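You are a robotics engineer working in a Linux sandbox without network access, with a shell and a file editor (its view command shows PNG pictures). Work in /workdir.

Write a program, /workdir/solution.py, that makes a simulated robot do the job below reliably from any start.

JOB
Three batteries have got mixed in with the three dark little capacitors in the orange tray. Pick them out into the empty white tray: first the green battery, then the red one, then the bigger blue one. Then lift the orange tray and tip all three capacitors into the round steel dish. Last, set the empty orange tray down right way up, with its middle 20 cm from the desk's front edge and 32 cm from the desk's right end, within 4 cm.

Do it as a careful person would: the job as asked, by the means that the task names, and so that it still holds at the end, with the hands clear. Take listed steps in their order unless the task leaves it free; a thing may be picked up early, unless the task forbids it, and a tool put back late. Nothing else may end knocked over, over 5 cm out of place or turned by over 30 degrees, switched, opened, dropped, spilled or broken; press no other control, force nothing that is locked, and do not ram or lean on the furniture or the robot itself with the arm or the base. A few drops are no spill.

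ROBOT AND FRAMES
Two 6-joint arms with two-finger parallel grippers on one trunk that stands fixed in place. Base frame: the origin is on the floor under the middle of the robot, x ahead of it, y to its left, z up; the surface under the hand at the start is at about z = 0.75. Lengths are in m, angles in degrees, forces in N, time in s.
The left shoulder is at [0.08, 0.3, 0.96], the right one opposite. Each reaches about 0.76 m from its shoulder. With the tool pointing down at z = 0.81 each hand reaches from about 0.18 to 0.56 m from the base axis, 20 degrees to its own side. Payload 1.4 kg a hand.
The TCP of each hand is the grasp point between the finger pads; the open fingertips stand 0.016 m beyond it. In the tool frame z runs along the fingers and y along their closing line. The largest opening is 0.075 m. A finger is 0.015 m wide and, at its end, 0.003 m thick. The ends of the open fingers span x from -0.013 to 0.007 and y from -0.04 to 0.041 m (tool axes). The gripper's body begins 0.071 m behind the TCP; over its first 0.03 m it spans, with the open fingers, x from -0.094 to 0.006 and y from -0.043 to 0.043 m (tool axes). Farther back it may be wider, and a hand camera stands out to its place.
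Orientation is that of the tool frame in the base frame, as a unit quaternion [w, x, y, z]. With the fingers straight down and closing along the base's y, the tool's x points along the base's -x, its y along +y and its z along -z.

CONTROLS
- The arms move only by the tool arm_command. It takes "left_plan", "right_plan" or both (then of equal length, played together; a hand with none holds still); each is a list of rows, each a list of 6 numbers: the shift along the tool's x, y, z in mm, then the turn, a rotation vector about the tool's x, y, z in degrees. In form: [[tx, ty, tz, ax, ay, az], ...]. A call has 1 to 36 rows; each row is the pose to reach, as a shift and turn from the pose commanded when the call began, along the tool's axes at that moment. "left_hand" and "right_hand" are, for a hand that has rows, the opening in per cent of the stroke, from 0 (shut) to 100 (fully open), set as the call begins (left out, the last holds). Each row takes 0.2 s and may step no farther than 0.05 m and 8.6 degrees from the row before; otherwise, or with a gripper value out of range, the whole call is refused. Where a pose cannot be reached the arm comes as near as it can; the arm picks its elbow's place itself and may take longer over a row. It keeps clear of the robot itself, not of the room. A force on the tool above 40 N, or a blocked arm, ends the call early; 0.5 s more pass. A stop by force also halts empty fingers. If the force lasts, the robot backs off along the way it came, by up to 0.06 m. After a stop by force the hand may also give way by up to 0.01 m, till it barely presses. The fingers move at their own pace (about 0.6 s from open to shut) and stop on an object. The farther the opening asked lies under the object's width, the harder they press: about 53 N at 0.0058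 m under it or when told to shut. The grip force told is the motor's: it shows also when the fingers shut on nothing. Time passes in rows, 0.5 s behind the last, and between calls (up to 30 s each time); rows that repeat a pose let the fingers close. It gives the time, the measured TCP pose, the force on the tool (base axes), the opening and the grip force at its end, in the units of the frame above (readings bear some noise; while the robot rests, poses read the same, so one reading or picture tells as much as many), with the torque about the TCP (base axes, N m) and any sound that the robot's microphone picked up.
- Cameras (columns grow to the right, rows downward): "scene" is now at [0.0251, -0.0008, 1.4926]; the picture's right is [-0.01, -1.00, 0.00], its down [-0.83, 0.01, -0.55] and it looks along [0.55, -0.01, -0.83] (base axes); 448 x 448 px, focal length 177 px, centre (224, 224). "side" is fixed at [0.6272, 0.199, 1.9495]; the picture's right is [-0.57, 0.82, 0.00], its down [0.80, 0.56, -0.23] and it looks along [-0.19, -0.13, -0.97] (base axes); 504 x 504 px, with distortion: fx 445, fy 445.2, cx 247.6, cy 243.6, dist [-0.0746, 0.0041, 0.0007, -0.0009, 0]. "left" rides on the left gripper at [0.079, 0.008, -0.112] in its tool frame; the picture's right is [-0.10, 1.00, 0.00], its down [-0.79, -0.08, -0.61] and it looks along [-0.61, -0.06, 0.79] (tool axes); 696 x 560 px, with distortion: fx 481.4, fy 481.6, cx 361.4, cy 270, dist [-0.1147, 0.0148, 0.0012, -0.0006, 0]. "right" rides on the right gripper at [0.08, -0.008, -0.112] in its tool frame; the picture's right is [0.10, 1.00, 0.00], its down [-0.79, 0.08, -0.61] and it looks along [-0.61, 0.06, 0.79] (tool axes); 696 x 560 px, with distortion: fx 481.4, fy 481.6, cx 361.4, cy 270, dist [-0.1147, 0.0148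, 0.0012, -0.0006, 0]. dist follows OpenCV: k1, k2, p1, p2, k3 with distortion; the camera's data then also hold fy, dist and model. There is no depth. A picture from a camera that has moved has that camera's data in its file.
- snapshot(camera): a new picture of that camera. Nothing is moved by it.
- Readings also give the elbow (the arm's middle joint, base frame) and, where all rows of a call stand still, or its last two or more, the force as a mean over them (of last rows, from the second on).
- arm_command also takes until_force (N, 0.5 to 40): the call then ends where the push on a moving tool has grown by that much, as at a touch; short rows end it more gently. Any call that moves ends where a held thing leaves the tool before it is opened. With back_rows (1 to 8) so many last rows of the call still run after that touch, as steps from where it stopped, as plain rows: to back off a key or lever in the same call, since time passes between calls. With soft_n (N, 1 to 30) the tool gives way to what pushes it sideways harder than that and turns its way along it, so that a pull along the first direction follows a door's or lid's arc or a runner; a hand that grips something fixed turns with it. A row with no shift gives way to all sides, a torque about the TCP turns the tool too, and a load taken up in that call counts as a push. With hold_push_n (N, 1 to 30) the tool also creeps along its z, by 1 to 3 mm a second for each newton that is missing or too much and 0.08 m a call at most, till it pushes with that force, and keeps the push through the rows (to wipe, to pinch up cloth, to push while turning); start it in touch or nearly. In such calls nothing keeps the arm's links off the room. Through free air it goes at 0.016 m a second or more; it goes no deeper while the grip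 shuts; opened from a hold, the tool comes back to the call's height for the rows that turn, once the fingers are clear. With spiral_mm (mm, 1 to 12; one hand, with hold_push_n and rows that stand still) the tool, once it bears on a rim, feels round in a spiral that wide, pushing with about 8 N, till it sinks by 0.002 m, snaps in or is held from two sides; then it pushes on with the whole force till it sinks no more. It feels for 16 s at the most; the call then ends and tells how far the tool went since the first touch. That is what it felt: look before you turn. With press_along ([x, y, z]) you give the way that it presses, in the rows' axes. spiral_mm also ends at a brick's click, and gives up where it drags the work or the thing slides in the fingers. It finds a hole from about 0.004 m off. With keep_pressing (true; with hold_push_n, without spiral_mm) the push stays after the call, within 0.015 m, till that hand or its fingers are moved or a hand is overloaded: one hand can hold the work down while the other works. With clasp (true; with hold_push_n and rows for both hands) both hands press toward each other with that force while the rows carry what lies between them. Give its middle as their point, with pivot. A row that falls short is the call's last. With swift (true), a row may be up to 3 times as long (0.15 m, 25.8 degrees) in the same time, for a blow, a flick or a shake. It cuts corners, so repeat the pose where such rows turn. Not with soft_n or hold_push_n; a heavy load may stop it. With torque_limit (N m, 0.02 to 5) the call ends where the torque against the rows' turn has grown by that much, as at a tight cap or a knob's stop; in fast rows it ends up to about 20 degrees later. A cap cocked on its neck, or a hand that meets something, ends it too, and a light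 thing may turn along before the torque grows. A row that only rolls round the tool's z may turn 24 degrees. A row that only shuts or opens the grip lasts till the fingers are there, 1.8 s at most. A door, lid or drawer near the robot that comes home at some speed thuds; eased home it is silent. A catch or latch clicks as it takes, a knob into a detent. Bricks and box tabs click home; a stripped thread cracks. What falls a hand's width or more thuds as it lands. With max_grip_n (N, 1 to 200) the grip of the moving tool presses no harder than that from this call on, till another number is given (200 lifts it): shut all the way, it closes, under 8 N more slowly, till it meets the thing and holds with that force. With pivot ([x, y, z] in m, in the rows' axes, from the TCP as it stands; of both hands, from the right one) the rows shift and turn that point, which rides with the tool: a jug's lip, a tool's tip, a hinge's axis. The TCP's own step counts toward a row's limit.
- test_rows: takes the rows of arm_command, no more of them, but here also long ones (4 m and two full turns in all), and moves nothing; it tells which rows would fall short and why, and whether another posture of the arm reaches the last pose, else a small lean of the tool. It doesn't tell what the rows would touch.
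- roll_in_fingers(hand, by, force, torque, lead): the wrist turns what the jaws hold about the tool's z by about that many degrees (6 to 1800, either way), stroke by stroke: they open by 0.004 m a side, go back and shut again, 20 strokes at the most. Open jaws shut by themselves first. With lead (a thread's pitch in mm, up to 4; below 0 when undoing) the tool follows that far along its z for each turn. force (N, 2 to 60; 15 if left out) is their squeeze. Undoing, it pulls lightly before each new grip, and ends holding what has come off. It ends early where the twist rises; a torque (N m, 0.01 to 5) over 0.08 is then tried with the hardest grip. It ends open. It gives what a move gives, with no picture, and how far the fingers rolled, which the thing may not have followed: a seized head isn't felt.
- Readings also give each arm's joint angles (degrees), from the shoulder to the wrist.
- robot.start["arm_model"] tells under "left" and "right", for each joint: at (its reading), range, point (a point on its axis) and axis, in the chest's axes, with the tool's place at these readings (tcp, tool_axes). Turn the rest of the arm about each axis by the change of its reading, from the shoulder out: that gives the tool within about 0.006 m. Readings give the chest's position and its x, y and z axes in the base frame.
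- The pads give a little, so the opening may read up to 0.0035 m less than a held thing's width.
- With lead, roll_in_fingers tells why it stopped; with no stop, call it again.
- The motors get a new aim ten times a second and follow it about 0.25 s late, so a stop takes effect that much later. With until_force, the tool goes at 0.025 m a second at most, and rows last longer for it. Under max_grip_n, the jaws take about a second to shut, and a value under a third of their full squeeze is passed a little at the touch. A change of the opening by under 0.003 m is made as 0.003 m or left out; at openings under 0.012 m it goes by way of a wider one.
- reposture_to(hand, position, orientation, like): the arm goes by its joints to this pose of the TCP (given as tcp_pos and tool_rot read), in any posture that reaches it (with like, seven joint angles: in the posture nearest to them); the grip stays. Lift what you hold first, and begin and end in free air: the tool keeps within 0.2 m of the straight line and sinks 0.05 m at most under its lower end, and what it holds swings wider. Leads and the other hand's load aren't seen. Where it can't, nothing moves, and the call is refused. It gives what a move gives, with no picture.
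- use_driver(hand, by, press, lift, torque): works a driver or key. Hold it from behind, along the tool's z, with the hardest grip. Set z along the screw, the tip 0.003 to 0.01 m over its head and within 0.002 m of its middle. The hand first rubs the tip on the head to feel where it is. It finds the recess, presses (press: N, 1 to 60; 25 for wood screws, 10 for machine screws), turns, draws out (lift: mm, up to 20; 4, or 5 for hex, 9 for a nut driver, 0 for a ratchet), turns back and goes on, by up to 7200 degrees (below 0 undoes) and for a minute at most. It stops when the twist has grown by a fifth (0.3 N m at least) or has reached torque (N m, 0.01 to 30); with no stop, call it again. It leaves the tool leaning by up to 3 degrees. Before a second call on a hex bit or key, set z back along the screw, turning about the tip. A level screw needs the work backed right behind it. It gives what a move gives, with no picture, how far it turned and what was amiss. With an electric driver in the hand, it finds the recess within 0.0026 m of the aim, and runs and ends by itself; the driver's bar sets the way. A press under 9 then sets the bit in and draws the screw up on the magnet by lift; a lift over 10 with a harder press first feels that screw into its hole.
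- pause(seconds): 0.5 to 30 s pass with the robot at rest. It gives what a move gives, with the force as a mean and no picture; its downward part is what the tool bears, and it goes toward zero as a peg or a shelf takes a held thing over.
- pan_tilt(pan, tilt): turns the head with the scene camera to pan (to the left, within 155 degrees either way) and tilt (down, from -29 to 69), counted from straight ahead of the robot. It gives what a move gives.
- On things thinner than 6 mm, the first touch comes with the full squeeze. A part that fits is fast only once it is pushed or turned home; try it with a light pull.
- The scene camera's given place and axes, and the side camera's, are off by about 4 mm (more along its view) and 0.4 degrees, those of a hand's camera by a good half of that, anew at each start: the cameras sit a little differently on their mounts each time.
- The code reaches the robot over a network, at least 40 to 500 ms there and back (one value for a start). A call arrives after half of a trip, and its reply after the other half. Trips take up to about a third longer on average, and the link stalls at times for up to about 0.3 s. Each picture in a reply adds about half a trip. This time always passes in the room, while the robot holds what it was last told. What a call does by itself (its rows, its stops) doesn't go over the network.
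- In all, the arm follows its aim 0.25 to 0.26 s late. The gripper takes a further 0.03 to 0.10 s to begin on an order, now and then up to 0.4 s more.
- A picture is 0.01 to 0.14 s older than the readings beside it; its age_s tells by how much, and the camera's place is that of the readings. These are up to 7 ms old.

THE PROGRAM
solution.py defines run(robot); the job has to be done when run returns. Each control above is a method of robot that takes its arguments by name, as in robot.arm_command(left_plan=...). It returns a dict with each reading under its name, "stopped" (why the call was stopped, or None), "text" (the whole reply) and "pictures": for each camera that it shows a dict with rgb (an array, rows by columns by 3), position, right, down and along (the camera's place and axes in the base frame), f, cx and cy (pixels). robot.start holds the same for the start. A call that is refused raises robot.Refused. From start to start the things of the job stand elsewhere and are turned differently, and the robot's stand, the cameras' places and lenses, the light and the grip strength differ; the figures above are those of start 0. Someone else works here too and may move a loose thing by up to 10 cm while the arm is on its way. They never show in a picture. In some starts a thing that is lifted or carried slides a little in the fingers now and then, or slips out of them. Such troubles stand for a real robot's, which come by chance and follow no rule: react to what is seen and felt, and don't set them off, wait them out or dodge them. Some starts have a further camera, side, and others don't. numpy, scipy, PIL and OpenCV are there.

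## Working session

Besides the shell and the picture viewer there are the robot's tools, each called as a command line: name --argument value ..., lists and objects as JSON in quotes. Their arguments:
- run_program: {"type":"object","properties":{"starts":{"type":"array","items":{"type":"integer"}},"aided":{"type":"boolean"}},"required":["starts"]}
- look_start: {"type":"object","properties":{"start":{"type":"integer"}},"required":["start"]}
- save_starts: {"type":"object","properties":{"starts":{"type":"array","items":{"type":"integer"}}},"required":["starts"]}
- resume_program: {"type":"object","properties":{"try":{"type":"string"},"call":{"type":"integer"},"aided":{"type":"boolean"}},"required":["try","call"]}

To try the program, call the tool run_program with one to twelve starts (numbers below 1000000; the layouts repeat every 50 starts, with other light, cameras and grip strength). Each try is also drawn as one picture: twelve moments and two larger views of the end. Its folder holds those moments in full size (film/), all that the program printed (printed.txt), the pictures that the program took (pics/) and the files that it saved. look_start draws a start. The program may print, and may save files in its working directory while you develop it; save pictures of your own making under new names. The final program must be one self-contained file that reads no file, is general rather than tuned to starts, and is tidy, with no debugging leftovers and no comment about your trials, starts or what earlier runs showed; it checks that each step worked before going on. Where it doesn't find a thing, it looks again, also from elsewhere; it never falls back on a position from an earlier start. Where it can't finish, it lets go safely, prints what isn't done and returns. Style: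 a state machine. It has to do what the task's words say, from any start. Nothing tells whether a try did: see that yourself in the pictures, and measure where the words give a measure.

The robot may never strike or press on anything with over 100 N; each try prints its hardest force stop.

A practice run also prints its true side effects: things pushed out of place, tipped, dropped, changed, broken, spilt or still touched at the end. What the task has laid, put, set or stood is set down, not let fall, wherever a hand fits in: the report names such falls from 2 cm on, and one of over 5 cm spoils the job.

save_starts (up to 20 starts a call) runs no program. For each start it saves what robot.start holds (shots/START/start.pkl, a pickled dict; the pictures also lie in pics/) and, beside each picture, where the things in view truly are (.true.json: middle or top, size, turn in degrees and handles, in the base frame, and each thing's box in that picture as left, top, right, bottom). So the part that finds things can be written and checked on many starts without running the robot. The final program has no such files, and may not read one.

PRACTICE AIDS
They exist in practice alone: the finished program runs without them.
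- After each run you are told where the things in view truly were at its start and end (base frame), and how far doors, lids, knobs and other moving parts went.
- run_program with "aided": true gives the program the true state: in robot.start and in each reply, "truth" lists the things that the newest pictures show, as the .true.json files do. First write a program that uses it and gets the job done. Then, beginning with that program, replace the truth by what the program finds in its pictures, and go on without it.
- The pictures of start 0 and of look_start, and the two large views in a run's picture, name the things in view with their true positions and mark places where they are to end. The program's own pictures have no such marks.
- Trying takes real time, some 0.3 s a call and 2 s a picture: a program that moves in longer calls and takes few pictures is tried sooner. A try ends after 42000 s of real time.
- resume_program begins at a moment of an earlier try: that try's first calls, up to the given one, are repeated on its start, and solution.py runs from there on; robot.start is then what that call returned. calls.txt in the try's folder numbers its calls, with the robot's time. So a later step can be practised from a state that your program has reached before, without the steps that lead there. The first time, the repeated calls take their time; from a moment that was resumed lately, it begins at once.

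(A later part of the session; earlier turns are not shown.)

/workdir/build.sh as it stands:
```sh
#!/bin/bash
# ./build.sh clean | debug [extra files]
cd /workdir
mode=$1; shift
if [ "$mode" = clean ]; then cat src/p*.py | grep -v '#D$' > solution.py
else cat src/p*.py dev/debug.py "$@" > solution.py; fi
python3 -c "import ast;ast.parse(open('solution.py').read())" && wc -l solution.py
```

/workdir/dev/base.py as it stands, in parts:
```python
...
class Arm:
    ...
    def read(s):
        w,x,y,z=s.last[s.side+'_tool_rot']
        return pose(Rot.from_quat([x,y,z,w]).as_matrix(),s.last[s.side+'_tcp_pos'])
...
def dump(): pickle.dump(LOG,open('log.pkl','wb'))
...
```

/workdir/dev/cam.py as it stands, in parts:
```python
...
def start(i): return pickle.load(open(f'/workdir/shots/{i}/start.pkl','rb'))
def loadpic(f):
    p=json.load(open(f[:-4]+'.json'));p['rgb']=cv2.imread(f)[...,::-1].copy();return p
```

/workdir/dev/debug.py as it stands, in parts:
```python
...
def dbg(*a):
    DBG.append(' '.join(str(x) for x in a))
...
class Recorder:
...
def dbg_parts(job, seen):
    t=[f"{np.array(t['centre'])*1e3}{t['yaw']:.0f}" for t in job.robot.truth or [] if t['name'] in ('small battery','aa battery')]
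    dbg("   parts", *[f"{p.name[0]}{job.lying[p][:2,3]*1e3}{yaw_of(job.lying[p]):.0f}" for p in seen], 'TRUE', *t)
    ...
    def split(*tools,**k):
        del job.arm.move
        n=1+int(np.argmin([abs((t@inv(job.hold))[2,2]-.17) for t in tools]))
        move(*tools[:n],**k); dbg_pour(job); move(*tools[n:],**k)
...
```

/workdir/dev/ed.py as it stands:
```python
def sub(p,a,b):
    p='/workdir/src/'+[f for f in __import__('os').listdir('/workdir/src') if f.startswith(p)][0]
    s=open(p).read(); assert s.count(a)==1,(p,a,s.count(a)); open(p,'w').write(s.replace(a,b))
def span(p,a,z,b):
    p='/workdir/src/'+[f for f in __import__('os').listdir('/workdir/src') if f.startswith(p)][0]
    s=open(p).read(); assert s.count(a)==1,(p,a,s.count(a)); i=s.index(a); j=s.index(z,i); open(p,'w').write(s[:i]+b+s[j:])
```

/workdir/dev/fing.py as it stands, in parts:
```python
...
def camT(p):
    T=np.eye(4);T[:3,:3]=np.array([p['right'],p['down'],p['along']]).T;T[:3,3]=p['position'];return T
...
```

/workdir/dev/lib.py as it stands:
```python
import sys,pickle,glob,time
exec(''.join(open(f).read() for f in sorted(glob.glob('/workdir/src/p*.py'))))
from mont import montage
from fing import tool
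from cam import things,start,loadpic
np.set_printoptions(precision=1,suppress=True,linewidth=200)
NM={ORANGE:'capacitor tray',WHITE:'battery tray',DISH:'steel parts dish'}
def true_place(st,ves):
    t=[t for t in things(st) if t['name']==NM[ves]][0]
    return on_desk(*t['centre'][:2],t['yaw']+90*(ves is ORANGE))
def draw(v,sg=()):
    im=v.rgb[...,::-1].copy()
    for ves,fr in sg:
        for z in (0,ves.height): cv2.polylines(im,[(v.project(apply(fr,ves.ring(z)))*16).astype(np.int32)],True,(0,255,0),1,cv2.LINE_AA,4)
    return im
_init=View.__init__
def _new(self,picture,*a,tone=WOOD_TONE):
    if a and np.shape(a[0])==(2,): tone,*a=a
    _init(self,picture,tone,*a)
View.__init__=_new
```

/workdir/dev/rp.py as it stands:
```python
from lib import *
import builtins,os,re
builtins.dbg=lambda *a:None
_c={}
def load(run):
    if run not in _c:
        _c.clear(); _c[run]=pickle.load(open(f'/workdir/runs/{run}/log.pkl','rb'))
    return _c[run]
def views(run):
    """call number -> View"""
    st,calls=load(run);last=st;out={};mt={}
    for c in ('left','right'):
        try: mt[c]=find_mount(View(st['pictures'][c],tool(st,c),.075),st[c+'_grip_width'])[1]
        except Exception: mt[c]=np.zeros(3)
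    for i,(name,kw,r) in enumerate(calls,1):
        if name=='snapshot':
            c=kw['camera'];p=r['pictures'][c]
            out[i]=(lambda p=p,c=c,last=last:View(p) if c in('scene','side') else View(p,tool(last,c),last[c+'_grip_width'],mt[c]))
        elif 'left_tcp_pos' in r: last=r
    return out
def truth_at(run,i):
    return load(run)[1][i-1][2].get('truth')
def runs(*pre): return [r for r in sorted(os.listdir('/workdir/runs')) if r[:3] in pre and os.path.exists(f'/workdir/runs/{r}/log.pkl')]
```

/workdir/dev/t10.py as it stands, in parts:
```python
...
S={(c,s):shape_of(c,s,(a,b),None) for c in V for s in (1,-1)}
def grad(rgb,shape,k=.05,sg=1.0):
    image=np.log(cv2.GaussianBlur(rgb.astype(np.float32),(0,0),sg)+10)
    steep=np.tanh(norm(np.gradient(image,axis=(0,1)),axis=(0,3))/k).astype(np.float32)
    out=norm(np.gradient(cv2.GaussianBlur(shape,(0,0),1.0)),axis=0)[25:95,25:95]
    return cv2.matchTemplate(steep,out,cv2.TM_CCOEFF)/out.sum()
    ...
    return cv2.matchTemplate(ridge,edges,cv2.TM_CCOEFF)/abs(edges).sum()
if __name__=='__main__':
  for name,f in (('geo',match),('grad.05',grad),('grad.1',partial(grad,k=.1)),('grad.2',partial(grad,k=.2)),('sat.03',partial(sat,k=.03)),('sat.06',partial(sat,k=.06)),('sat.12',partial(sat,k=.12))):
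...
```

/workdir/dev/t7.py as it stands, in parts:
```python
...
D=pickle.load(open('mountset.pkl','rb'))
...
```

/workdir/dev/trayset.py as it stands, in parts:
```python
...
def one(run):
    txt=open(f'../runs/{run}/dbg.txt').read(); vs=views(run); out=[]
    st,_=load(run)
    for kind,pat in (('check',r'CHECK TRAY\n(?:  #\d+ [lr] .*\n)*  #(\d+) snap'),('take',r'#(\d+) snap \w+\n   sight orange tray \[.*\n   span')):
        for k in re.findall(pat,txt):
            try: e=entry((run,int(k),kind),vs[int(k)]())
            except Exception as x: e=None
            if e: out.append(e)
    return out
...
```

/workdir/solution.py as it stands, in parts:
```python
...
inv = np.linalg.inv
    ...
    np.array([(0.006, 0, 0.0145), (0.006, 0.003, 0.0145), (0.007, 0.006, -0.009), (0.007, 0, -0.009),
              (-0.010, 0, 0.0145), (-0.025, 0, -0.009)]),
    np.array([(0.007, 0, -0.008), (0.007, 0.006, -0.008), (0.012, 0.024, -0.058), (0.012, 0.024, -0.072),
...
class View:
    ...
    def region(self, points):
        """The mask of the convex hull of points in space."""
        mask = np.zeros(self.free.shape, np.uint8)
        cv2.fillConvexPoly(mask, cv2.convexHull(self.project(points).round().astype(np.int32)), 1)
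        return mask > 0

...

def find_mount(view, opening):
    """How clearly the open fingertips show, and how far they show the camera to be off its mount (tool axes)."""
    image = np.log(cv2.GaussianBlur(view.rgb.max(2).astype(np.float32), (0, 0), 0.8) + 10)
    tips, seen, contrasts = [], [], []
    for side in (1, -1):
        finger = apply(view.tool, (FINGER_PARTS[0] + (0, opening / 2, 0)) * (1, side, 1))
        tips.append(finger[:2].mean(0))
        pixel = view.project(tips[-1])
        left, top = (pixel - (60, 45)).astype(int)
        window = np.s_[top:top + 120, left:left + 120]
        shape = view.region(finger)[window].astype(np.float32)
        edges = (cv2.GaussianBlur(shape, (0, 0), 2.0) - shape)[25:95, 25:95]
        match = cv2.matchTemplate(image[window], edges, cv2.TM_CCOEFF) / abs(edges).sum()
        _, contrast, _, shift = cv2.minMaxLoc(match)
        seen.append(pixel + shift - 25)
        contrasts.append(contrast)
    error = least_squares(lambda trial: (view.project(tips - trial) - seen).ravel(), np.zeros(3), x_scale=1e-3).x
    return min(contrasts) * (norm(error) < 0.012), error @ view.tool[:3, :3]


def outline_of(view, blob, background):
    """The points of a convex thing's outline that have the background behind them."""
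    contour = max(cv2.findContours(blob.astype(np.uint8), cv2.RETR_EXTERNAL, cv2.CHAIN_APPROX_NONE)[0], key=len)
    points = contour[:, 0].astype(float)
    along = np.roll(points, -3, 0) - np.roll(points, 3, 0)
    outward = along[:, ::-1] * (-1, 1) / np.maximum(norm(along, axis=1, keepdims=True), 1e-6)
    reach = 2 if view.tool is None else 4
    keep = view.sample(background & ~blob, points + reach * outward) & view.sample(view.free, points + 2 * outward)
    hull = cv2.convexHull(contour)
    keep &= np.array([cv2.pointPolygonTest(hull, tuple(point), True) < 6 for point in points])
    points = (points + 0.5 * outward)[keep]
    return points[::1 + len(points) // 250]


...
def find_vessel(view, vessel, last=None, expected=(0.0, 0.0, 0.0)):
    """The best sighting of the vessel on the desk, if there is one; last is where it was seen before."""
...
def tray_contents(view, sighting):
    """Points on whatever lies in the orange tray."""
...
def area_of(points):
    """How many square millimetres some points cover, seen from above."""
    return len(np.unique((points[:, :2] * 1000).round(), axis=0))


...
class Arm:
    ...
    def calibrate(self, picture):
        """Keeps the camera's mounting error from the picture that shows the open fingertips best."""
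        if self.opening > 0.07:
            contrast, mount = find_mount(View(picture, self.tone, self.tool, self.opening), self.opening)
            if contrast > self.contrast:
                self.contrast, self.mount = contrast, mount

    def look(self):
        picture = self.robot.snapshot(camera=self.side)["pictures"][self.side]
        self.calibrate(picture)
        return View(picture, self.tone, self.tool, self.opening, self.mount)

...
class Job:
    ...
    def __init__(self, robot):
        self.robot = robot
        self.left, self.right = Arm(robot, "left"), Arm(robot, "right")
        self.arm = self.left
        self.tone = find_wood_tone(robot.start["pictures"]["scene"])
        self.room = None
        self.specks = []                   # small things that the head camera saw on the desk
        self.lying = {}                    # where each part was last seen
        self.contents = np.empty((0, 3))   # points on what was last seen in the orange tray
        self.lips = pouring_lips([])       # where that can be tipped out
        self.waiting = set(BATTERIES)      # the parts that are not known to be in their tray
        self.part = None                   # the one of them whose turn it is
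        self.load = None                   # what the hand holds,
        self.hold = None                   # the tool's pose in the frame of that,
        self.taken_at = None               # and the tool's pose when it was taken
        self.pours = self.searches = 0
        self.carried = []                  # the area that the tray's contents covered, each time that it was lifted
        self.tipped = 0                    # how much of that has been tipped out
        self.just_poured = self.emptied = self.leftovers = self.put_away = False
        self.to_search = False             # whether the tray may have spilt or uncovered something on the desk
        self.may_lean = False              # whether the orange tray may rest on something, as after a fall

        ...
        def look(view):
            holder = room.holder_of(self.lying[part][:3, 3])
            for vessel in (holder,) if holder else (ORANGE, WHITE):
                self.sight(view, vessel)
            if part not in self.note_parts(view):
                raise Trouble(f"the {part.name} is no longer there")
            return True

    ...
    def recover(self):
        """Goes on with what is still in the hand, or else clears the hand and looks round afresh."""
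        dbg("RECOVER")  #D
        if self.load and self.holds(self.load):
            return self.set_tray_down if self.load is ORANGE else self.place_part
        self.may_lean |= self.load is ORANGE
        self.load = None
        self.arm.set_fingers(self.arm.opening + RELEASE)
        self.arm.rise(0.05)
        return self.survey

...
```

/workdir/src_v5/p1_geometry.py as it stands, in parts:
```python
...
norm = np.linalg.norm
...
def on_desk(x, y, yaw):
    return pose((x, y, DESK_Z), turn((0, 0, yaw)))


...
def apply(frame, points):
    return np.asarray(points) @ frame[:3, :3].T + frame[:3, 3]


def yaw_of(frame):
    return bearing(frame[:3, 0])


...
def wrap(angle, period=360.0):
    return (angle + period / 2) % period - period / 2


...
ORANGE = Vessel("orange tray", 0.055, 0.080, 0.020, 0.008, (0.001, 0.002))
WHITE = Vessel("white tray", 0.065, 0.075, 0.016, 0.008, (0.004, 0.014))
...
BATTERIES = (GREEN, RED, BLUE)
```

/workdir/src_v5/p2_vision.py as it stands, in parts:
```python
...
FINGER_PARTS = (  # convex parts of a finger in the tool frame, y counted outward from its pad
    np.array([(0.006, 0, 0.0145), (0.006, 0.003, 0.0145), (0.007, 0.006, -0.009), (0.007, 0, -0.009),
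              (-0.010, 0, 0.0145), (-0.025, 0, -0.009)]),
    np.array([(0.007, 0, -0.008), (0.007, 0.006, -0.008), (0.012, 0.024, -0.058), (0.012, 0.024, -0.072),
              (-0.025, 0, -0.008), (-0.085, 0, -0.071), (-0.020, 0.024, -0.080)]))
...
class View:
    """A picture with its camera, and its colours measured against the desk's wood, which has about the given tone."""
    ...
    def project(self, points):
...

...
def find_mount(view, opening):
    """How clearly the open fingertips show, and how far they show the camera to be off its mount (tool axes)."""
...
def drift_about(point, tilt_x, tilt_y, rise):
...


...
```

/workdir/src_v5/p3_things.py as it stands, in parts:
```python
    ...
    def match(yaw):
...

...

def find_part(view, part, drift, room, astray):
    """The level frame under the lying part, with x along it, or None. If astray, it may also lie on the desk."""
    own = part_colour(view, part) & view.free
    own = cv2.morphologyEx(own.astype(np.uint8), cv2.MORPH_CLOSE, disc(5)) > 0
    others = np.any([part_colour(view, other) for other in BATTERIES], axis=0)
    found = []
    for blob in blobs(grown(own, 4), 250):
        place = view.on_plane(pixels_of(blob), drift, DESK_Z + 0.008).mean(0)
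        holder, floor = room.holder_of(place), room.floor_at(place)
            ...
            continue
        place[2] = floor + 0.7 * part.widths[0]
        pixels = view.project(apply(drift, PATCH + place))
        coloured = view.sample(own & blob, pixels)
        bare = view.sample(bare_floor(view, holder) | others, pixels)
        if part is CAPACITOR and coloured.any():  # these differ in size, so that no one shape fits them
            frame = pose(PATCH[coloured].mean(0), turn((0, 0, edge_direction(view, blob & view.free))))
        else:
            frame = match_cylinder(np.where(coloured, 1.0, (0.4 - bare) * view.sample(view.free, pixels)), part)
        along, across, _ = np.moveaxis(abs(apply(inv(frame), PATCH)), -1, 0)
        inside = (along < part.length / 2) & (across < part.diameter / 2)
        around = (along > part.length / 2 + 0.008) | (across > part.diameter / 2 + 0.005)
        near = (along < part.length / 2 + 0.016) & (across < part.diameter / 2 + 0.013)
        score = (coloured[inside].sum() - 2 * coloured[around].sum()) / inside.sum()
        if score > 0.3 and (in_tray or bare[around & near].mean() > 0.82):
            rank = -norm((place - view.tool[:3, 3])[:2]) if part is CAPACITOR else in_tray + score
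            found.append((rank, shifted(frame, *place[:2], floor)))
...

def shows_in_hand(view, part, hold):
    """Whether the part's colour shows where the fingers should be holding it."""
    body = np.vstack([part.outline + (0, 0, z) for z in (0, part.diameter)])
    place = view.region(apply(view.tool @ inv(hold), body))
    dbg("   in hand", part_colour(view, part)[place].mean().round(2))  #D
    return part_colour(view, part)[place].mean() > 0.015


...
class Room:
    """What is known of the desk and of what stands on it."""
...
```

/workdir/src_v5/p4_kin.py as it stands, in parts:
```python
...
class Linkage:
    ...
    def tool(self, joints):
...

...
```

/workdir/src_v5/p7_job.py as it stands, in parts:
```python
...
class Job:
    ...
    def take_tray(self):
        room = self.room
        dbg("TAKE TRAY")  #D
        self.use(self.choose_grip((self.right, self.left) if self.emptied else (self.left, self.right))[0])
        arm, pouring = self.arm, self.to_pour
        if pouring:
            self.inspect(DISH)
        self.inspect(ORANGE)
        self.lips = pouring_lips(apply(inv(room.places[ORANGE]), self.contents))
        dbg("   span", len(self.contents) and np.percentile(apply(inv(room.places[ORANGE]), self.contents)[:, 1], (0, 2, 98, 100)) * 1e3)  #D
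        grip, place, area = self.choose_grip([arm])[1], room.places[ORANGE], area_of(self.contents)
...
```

```bash
cd /workdir/dev; cat > t11.py <<'E'
from t10 import *
def mount(c,pk):
    v=V[c]; tips=np.array([apply(v.tool,(FINGER_PARTS[0][:2]+(0,.0751/2,0))*(1,s,1)).mean(0) for s in (1,-1)]); seen=v.project(tips)+pk-25
    return least_squares(lambda t:(v.project(tips-t)-seen).ravel(),np.zeros(3),x_scale=1e-3).x@v.tool[:3,:3]*1e3
for name,f in (('grad.15',partial(grad,k=.15)),('grad.15 s.7',partial(grad,k=.15,sg=.7))):
    A=[];B=[];C=[];O=[]
    for run,d in D.items():
        for c,L in d.items():
            if len(L)<6: continue
            M=np.array([[f(w[0],S[c,s]) for w,s in zip(l[3],(1,-1))] for l in L]); con=M.max((2,3)).min(1)
            pk=lambda mm:np.array([cv2.minMaxLoc(m)[3] for m in mm])
            cum=np.array([mount(c,pk(m)) for m in np.cumsum(M,0)[:8]]); best=mount(c,pk(M[con.argmax()]))
            A.append(cum[0]-best); B.append(cum[4]-best); C.append(cum[0]-cum[-1]); O.append(cum[0]-L[0][1]*1e3)
    for n,X in (('first-best',A),('sum5-best',B),('first-sum',C),('first-old',O)): print(name,n,np.mean(X,0),np.std(X,0),abs(np.array(X)).max(0))
Z=[]
for i in [*range(60),*range(200,260)]:
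    s=start(i)
    for c in ('left','right'):
        v=View(s['pictures'][c],tool(s,c),.075); old=find_mount(v,s[c+'_grip_width']); ms=[]
        for sd in (1,-1):
            p0=v.project(apply(v.tool,(FINGER_PARTS[0][:2]+(0,.0751/2,0))*(1,sd,1)).mean(0)); l,t=(p0-(60,45)).astype(int)
            ms.append(grad(v.rgb[t:t+120,l:l+120],S[c,sd],.15))
        m=mount(c,np.array([cv2.minMaxLoc(x)[3] for x in ms])); Z.append((i,min(x.max() for x in ms)*100,*m,*(m-old[1]*1e3)))
Z=np.array(Z); print(np.percentile(Z[:,1:],(0,2,10,50,90,98,100),axis=0).T); print(Z[abs(Z[:,5:]).max(1)>2.2])
E
./py t11.py
```

```text
grad.15 first-best [-0.  -0.  -0.1] [0.5 0.6 0.6] [1.8 1.9 2.1]
grad.15 sum5-best [ 0.1  0.  -0.3] [0.6 0.6 0.5] [2.2 1.9 1.4]
grad.15 first-sum [-0.2 -0.1  0.2] [0.3 0.2 0.5] [0.7 0.6 1.2]
grad.15 first-old [ 0.2 -0.  -0.6] [0.2 0.1 0.4] [0.6 0.4 1.8]
grad.15 s.7 first-best [-0.1 -0.  -0.1] [0.5 0.6 0.6] [1.8 1.9 2.2]
grad.15 s.7 sum5-best [ 0.1  0.  -0.2] [0.6 0.6 0.5] [2.2 1.9 1.5]
grad.15 s.7 first-sum [-0.2 -0.1  0.2] [0.3 0.2 0.5] [0.8 0.6 1.4]
grad.15 s.7 first-old [ 0.2 -0.  -0.6] [0.2 0.1 0.4] [0.6 0.5 1.8]
[[38.2 40.5 46.2 69.  72.9 73.6 75. ]
 [-6.3 -4.4 -2.1  0.6  3.4  5.4  5.9]
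 [-4.4 -3.  -2.   0.3  2.3  4.   4.9]
 [-5.9 -4.7 -2.5  0.2  3.1  4.5  7.2]
 [-0.4 -0.1 -0.   0.3  0.6  0.8  1. ]
 [-0.3 -0.3 -0.2 -0.   0.2  0.3  0.4]
 [-2.8 -1.7 -1.2 -0.6 -0.1  0.4  0.7]]
[[10.  39.1  3.9  0.1 -1.6  1.   0.3 -2.8]]
```

```bash
cd /workdir/dev; cat > t12.py <<'E'
from rp import *
from multiprocessing import Pool
import lib
src=open('/workdir/src/p3_things.py').read(); body=src[src.index('def find_part'):src.index('def shows_in_hand')]
F={}
for w in (1.0,2.0,3.0):
    g=dict(vars(lib)); exec(body.replace('np.where(coloured, 1.0,',f'np.where(coloured, {w},'),g); F[w]=g['find_part']
num=lambda s:np.array(s.split(),float)
def one(run):
    vs=views(run); room=Room.__new__(Room); room.places={}; out=[]; e=np.zeros(3); k=None
    for l in open(f'../runs/{run}/dbg.txt'):
        if m:=re.match(r'  #(\d+) snap left',l): k=int(m[1])
        elif m:=re.match(r'   sight (orange|white) tray \[(.*?)\] yaw (\S+) s(\S+) d(\S+) e\[(.*?)\]',l):
            room.places[ORANGE if m[1]=='orange' else WHITE]=on_desk(*num(m[2])/1e3,float(m[3]))
            if float(m[4])>.85 and float(m[5])<5: e=num(m[6])*(1,1,1e-3)
        elif l.startswith('   parts') and k:
            v=vs[k](); T=truth_at(run,k) or []; T=[t for t in T if t['name'] in('small battery','aa battery')]
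            for part in BATTERIES:
                fs=[f(v,part,drift_about(v.tool[:3,3],*e),room,False) for f in F.values()]
                fs=[None if f is None else (*f[:2,3]*1e3,yaw_of(f)) for f in fs]
                f=next((f for f in fs if f),None)
                t=min(T,key=lambda t:norm(np.array(t['centre'][:2])*1e3-f[:2])) if T and f else None
                out.append((run,k,part.name,fs,t and (*np.array(t['centre'][:2])*1e3,t['yaw'])))
            k=None
        elif l.startswith('TAKE TRAY'): break
    return out
if __name__=='__main__':
    rs=runs('021','022','023','027','028','037','040','041','043')
    with Pool(2) as p: out=sum(p.map(one,rs),[])
    pickle.dump(out,open('partset.pkl','wb'))
    print(len(rs),len(out),[sum(o[3][i] is not None for o in out) for i in range(3)])
    for i in range(3):
        print(i,'yaw err',np.percentile([abs(wrap(o[3][i][2]-o[4][2],180)) for o in out if o[4] and all(o[3])],(50,90,99,100)))
    n=0
    for o in out:
        a,b=o[3][:2]
        if (a is None)!=(b is None) or a and (norm(np.subtract(a,b)[:2])>4.1 or abs(wrap(a[2]-b[2],180))>5):
            n+=1
            if n<40: print(*o[:3],*[x and np.round(x) for x in (a,b,o[4])])
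    print(n)
E
time ./py t12.py
```

```text
57 2118 [1229, 1246, 1246]
0 yaw err [ 1.   3.   5.9 25. ]
1 yaw err [ 1.  4.  6. 28.]
2 yaw err [ 1.  4.  6. 28.]
021_start66 72 blue battery [511. 303.  -2.] [505. 304.  -2.] [498. 302.   1.]
022_start12 69 blue battery None [448. 442.  -2.] [441. 441.   1.]
022_start12 71 blue battery None [454. 441.  -2.] [441. 441.   1.]
022_start12 75 blue battery None [454. 440.  -2.] [441. 441.   1.]
028_start22 70 blue battery None [511. 448.  -2.] [502. 446.   2.]
028_start22 72 blue battery None [509. 446.  -2.] [502. 446.   2.]
028_start22 76 blue battery None [510. 445.  -2.] [502. 446.   2.]
037_start42 72 blue battery None [517. 231.  -2.] [508. 231.  -2.]
040_start140 74 blue battery [586. 371.   2.] [578. 371.  -2.] None
040_start143 65 blue battery None [515. 332.  -4.] None
041_start151 67 blue battery None [441. 318.  13.] None
043_start163 67 blue battery None [589. 385.  -2.] [525. 422.   1.]
043_start163 73 blue battery None [532. 388.  -2.] [521. 382.   1.]
043_start163 75 blue battery None [532. 389.  -2.] [521. 382.   1.]
043_start163 77 blue battery None [530. 374.   4.] [521. 382.   1.]
043_start163 79 blue battery None [530. 389.  -2.] [521. 382.   1.]
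043_start163 83 blue battery None [531. 389.   1.] [521. 382.   1.]
043_start163 89 blue battery None [527. 384.   1.] [521. 382.   1.]
043_start163 97 blue battery [527. 376. 169.] [527. 373.   1.] [521. 382.   1.]
043_start171 67 blue battery None [606. 389.  -4.] [548. 419.  -3.]
20
real	2m50.272s
user	5m1.794s
sys	0m5.054s
```

```bash
cd /workdir/dev; cat ed.py; grep -n 'def find_mount' -A22 ../src/p2_vision.py | grep -c '#D'; grep -n 'calibrate\|contrast\|mount' ../src/p6_arm.py ../src/p7_job.py faults.py; grep -n 'carried\|tipped' ../src/p7_job.py
```

```text
def sub(p,a,b):
    p='/workdir/src/'+[f for f in __import__('os').listdir('/workdir/src') if f.startswith(p)][0]
    s=open(p).read(); assert s.count(a)==1,(p,a,s.count(a)); open(p,'w').write(s.replace(a,b))
def span(p,a,z,b):
    p='/workdir/src/'+[f for f in __import__('os').listdir('/workdir/src') if f.startswith(p)][0]
    s=open(p).read(); assert s.count(a)==1,(p,a,s.count(a)); i=s.index(a); j=s.index(z,i); open(p,'w').write(s[:i]+b+s[j:])
0
../src/p6_arm.py:15:        self.contrast, self.mount = 0.15, np.zeros(3)
../src/p6_arm.py:16:        self.calibrate(robot.start["pictures"][side])
../src/p6_arm.py:38:    def calibrate(self, picture):
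../src/p6_arm.py:39:        """Keeps the camera's mounting error from the picture that shows the open fingertips best."""
../src/p6_arm.py:41:            contrast, mount = find_mount(View(picture, self.tone, self.tool, self.opening), self.opening)
../src/p6_arm.py:42:            if contrast > self.contrast:
../src/p6_arm.py:43:                self.contrast, self.mount = contrast, mount
../src/p6_arm.py:47:        self.calibrate(picture)
../src/p6_arm.py:48:        return View(picture, self.tone, self.tool, self.opening, self.mount)
19:        self.lips = pouring_lips([])       # where that can be tipped out
26:        self.carried = []                  # the area that the tray's contents covered, each time that it was lifted
27:        self.tipped = 0                    # how much of that has been tipped out
320:        self.carried.append(area)
348:        self.emptied, self.tipped = True, self.tipped + self.carried[-1]
349:        dbg("   tipped", self.tipped, self.carried)  #D
386:        """Looks for capacitors that have missed the dish; they go back into the tray, to be tipped again."""
439:        all_tipped = self.emptied and not self.leftovers and self.tipped >= 0.7 * max(self.carried)
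440:        steps += ["tipping all the capacitors into the dish"] * (not all_tipped)
```

```bash
cd /workdir/dev; cat > t13.py <<'E'
from ed import *
span('p2','def find_mount(view, opening):','def outline_of','''def find_mount(view, opening):
    """How far the fingertips show the camera to be off its mount (tool axes); nothing if they do not show clearly."""
    image = np.log(cv2.GaussianBlur(view.rgb.astype(np.float32), (0, 0), 1.0) + 10)
    edges = np.tanh(norm(np.gradient(image, axis=(0, 1)), axis=(0, 3)) / 0.15).astype(np.float32)
    tips, seen, contrasts = [], [], []
    for side in (1, -1):
        finger = [apply(view.tool, (part + (0, opening / 2, 0)) * (1, side, 1)) for part in FINGER_PARTS]
        tips.append(finger[0][:2].mean(0))
        pixel = view.project(tips[-1])
        left, top = (pixel - (60, 45)).astype(int)
        window = np.s_[top:top + 120, left:left + 120]
        shape = np.any([view.region(part)[window] for part in finger], axis=0).astype(np.float32)
        outline = norm(np.gradient(cv2.GaussianBlur(shape, (0, 0), 1.0)), axis=0)[25:95, 25:95]
        _, contrast, _, shift = cv2.minMaxLoc(cv2.matchTemplate(edges[window], outline / outline.sum(), cv2.TM_CCOEFF))
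        seen.append(pixel + shift - 25)
        contrasts.append(contrast)
    error = least_squares(lambda trial: (view.project(tips - trial) - seen).ravel(), np.zeros(3), x_scale=1e-3).x
    return error @ view.tool[:3, :3] if min(contrasts) > 0.25 and norm(error) < 0.012 else np.zeros(3)


''')
sub('p2','(-0.010, 0, 0.0145)','(-0.005, 0, 0.0145)')
sub('p6','''        self.contrast, self.mount = 0.15, np.zeros(3)
        self.calibrate(robot.start["pictures"][side])
''','''        self.mount = find_mount(View(robot.start["pictures"][side], self.tone, self.tool, self.opening), self.opening)
''')
span('p6','    def calibrate(self, picture):','    def look(self)','')
sub('p6','        self.calibrate(picture)\n','')
sub('p3','np.where(coloured, 1.0,','np.where(coloured, 2.0,')
span('p7','        self.carried = []  ','        self.just_poured = self.emptied','''        self.carried = 0                   # the area that the tray's contents covered when it was last lifted,
        self.tipped = self.dropped = 0     # how much of it has been tipped out, and the most that it has fallen with
''')
sub('p7','        self.carried.append(area)\n','        self.carried = area\n')
sub('p7','self.tipped + self.carried[-1]','self.tipped + self.carried')
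sub('p7','0.7 * max(self.carried)','0.7 * self.dropped')
sub('p7','''        self.may_lean |= self.load is ORANGE
        self.load = None
''','''        if self.load is ORANGE:
            self.may_lean, self.dropped = True, max(self.dropped, self.carried)
        self.load = None
''')
E
./py t13.py; sed -i 's/st\[c+._grip_width.\])\[1\]/st[c+"_grip_width"])/' rp.py; grep -n find_mount rp.py; cat > t14.py <<'E'
from rp import *
Z=[]
for i in [*range(60),*range(200,260)]:
    s=start(i)
    for c in ('left','right'): Z.append(find_mount(View(s['pictures'][c],tool(s,c),s[c+'_grip_width']),s[c+'_grip_width'])*1e3)
Z=np.array(Z); print((~Z.any(1)).sum(),Z[::2].mean(0),Z[::2].std(0),Z[1::2].mean(0),Z[1::2].std(0),abs(Z).max(0))
from fing import camT
st=pickle.load(open(f'../runs/043_start160/log.pkl','rb'))[0]; M=inv(tool(st,'left'))@camT(st['pictures']['left'])
R='../runs/042_start160/pics/'; p=loadpic(R+'000_left.png'); m=find_mount(View(p,camT(p)@inv(M),.075),.0751); print(m*1e3)
for k in (125,166,205):
    p=loadpic(R+f'{k}_left.png'); v=View(p,camT(p)@inv(M),.075,m); s=find_vessel(v,ORANGE); print(k,area_of(tray_contents(v,s)),s.errors*(1,1,1e3))
E
./py t14.py; cd ..; ./build.sh debug; grep -v '#D$' solution.py | sed -n '1,1700p' | awk 'length>120' | head -3
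```

```text
13:        try: mt[c]=find_mount(View(st['pictures'][c],tool(st,c),.075),st[c+"_grip_width"])
0 [0.4 0.2 1. ] [2.1 1.7 2.1] [0.1 0.2 0.7] [2.3 1.7 2.2] [6.4 4.7 7.6]
[ 1.7 -1.2 -1.1]
125 0 [ 1.1  0.  -4.3]
166 0 [ 1.   1.3 -1.4]
205 0 [ 1.   0.2 -4.3]
1792 solution.py
```

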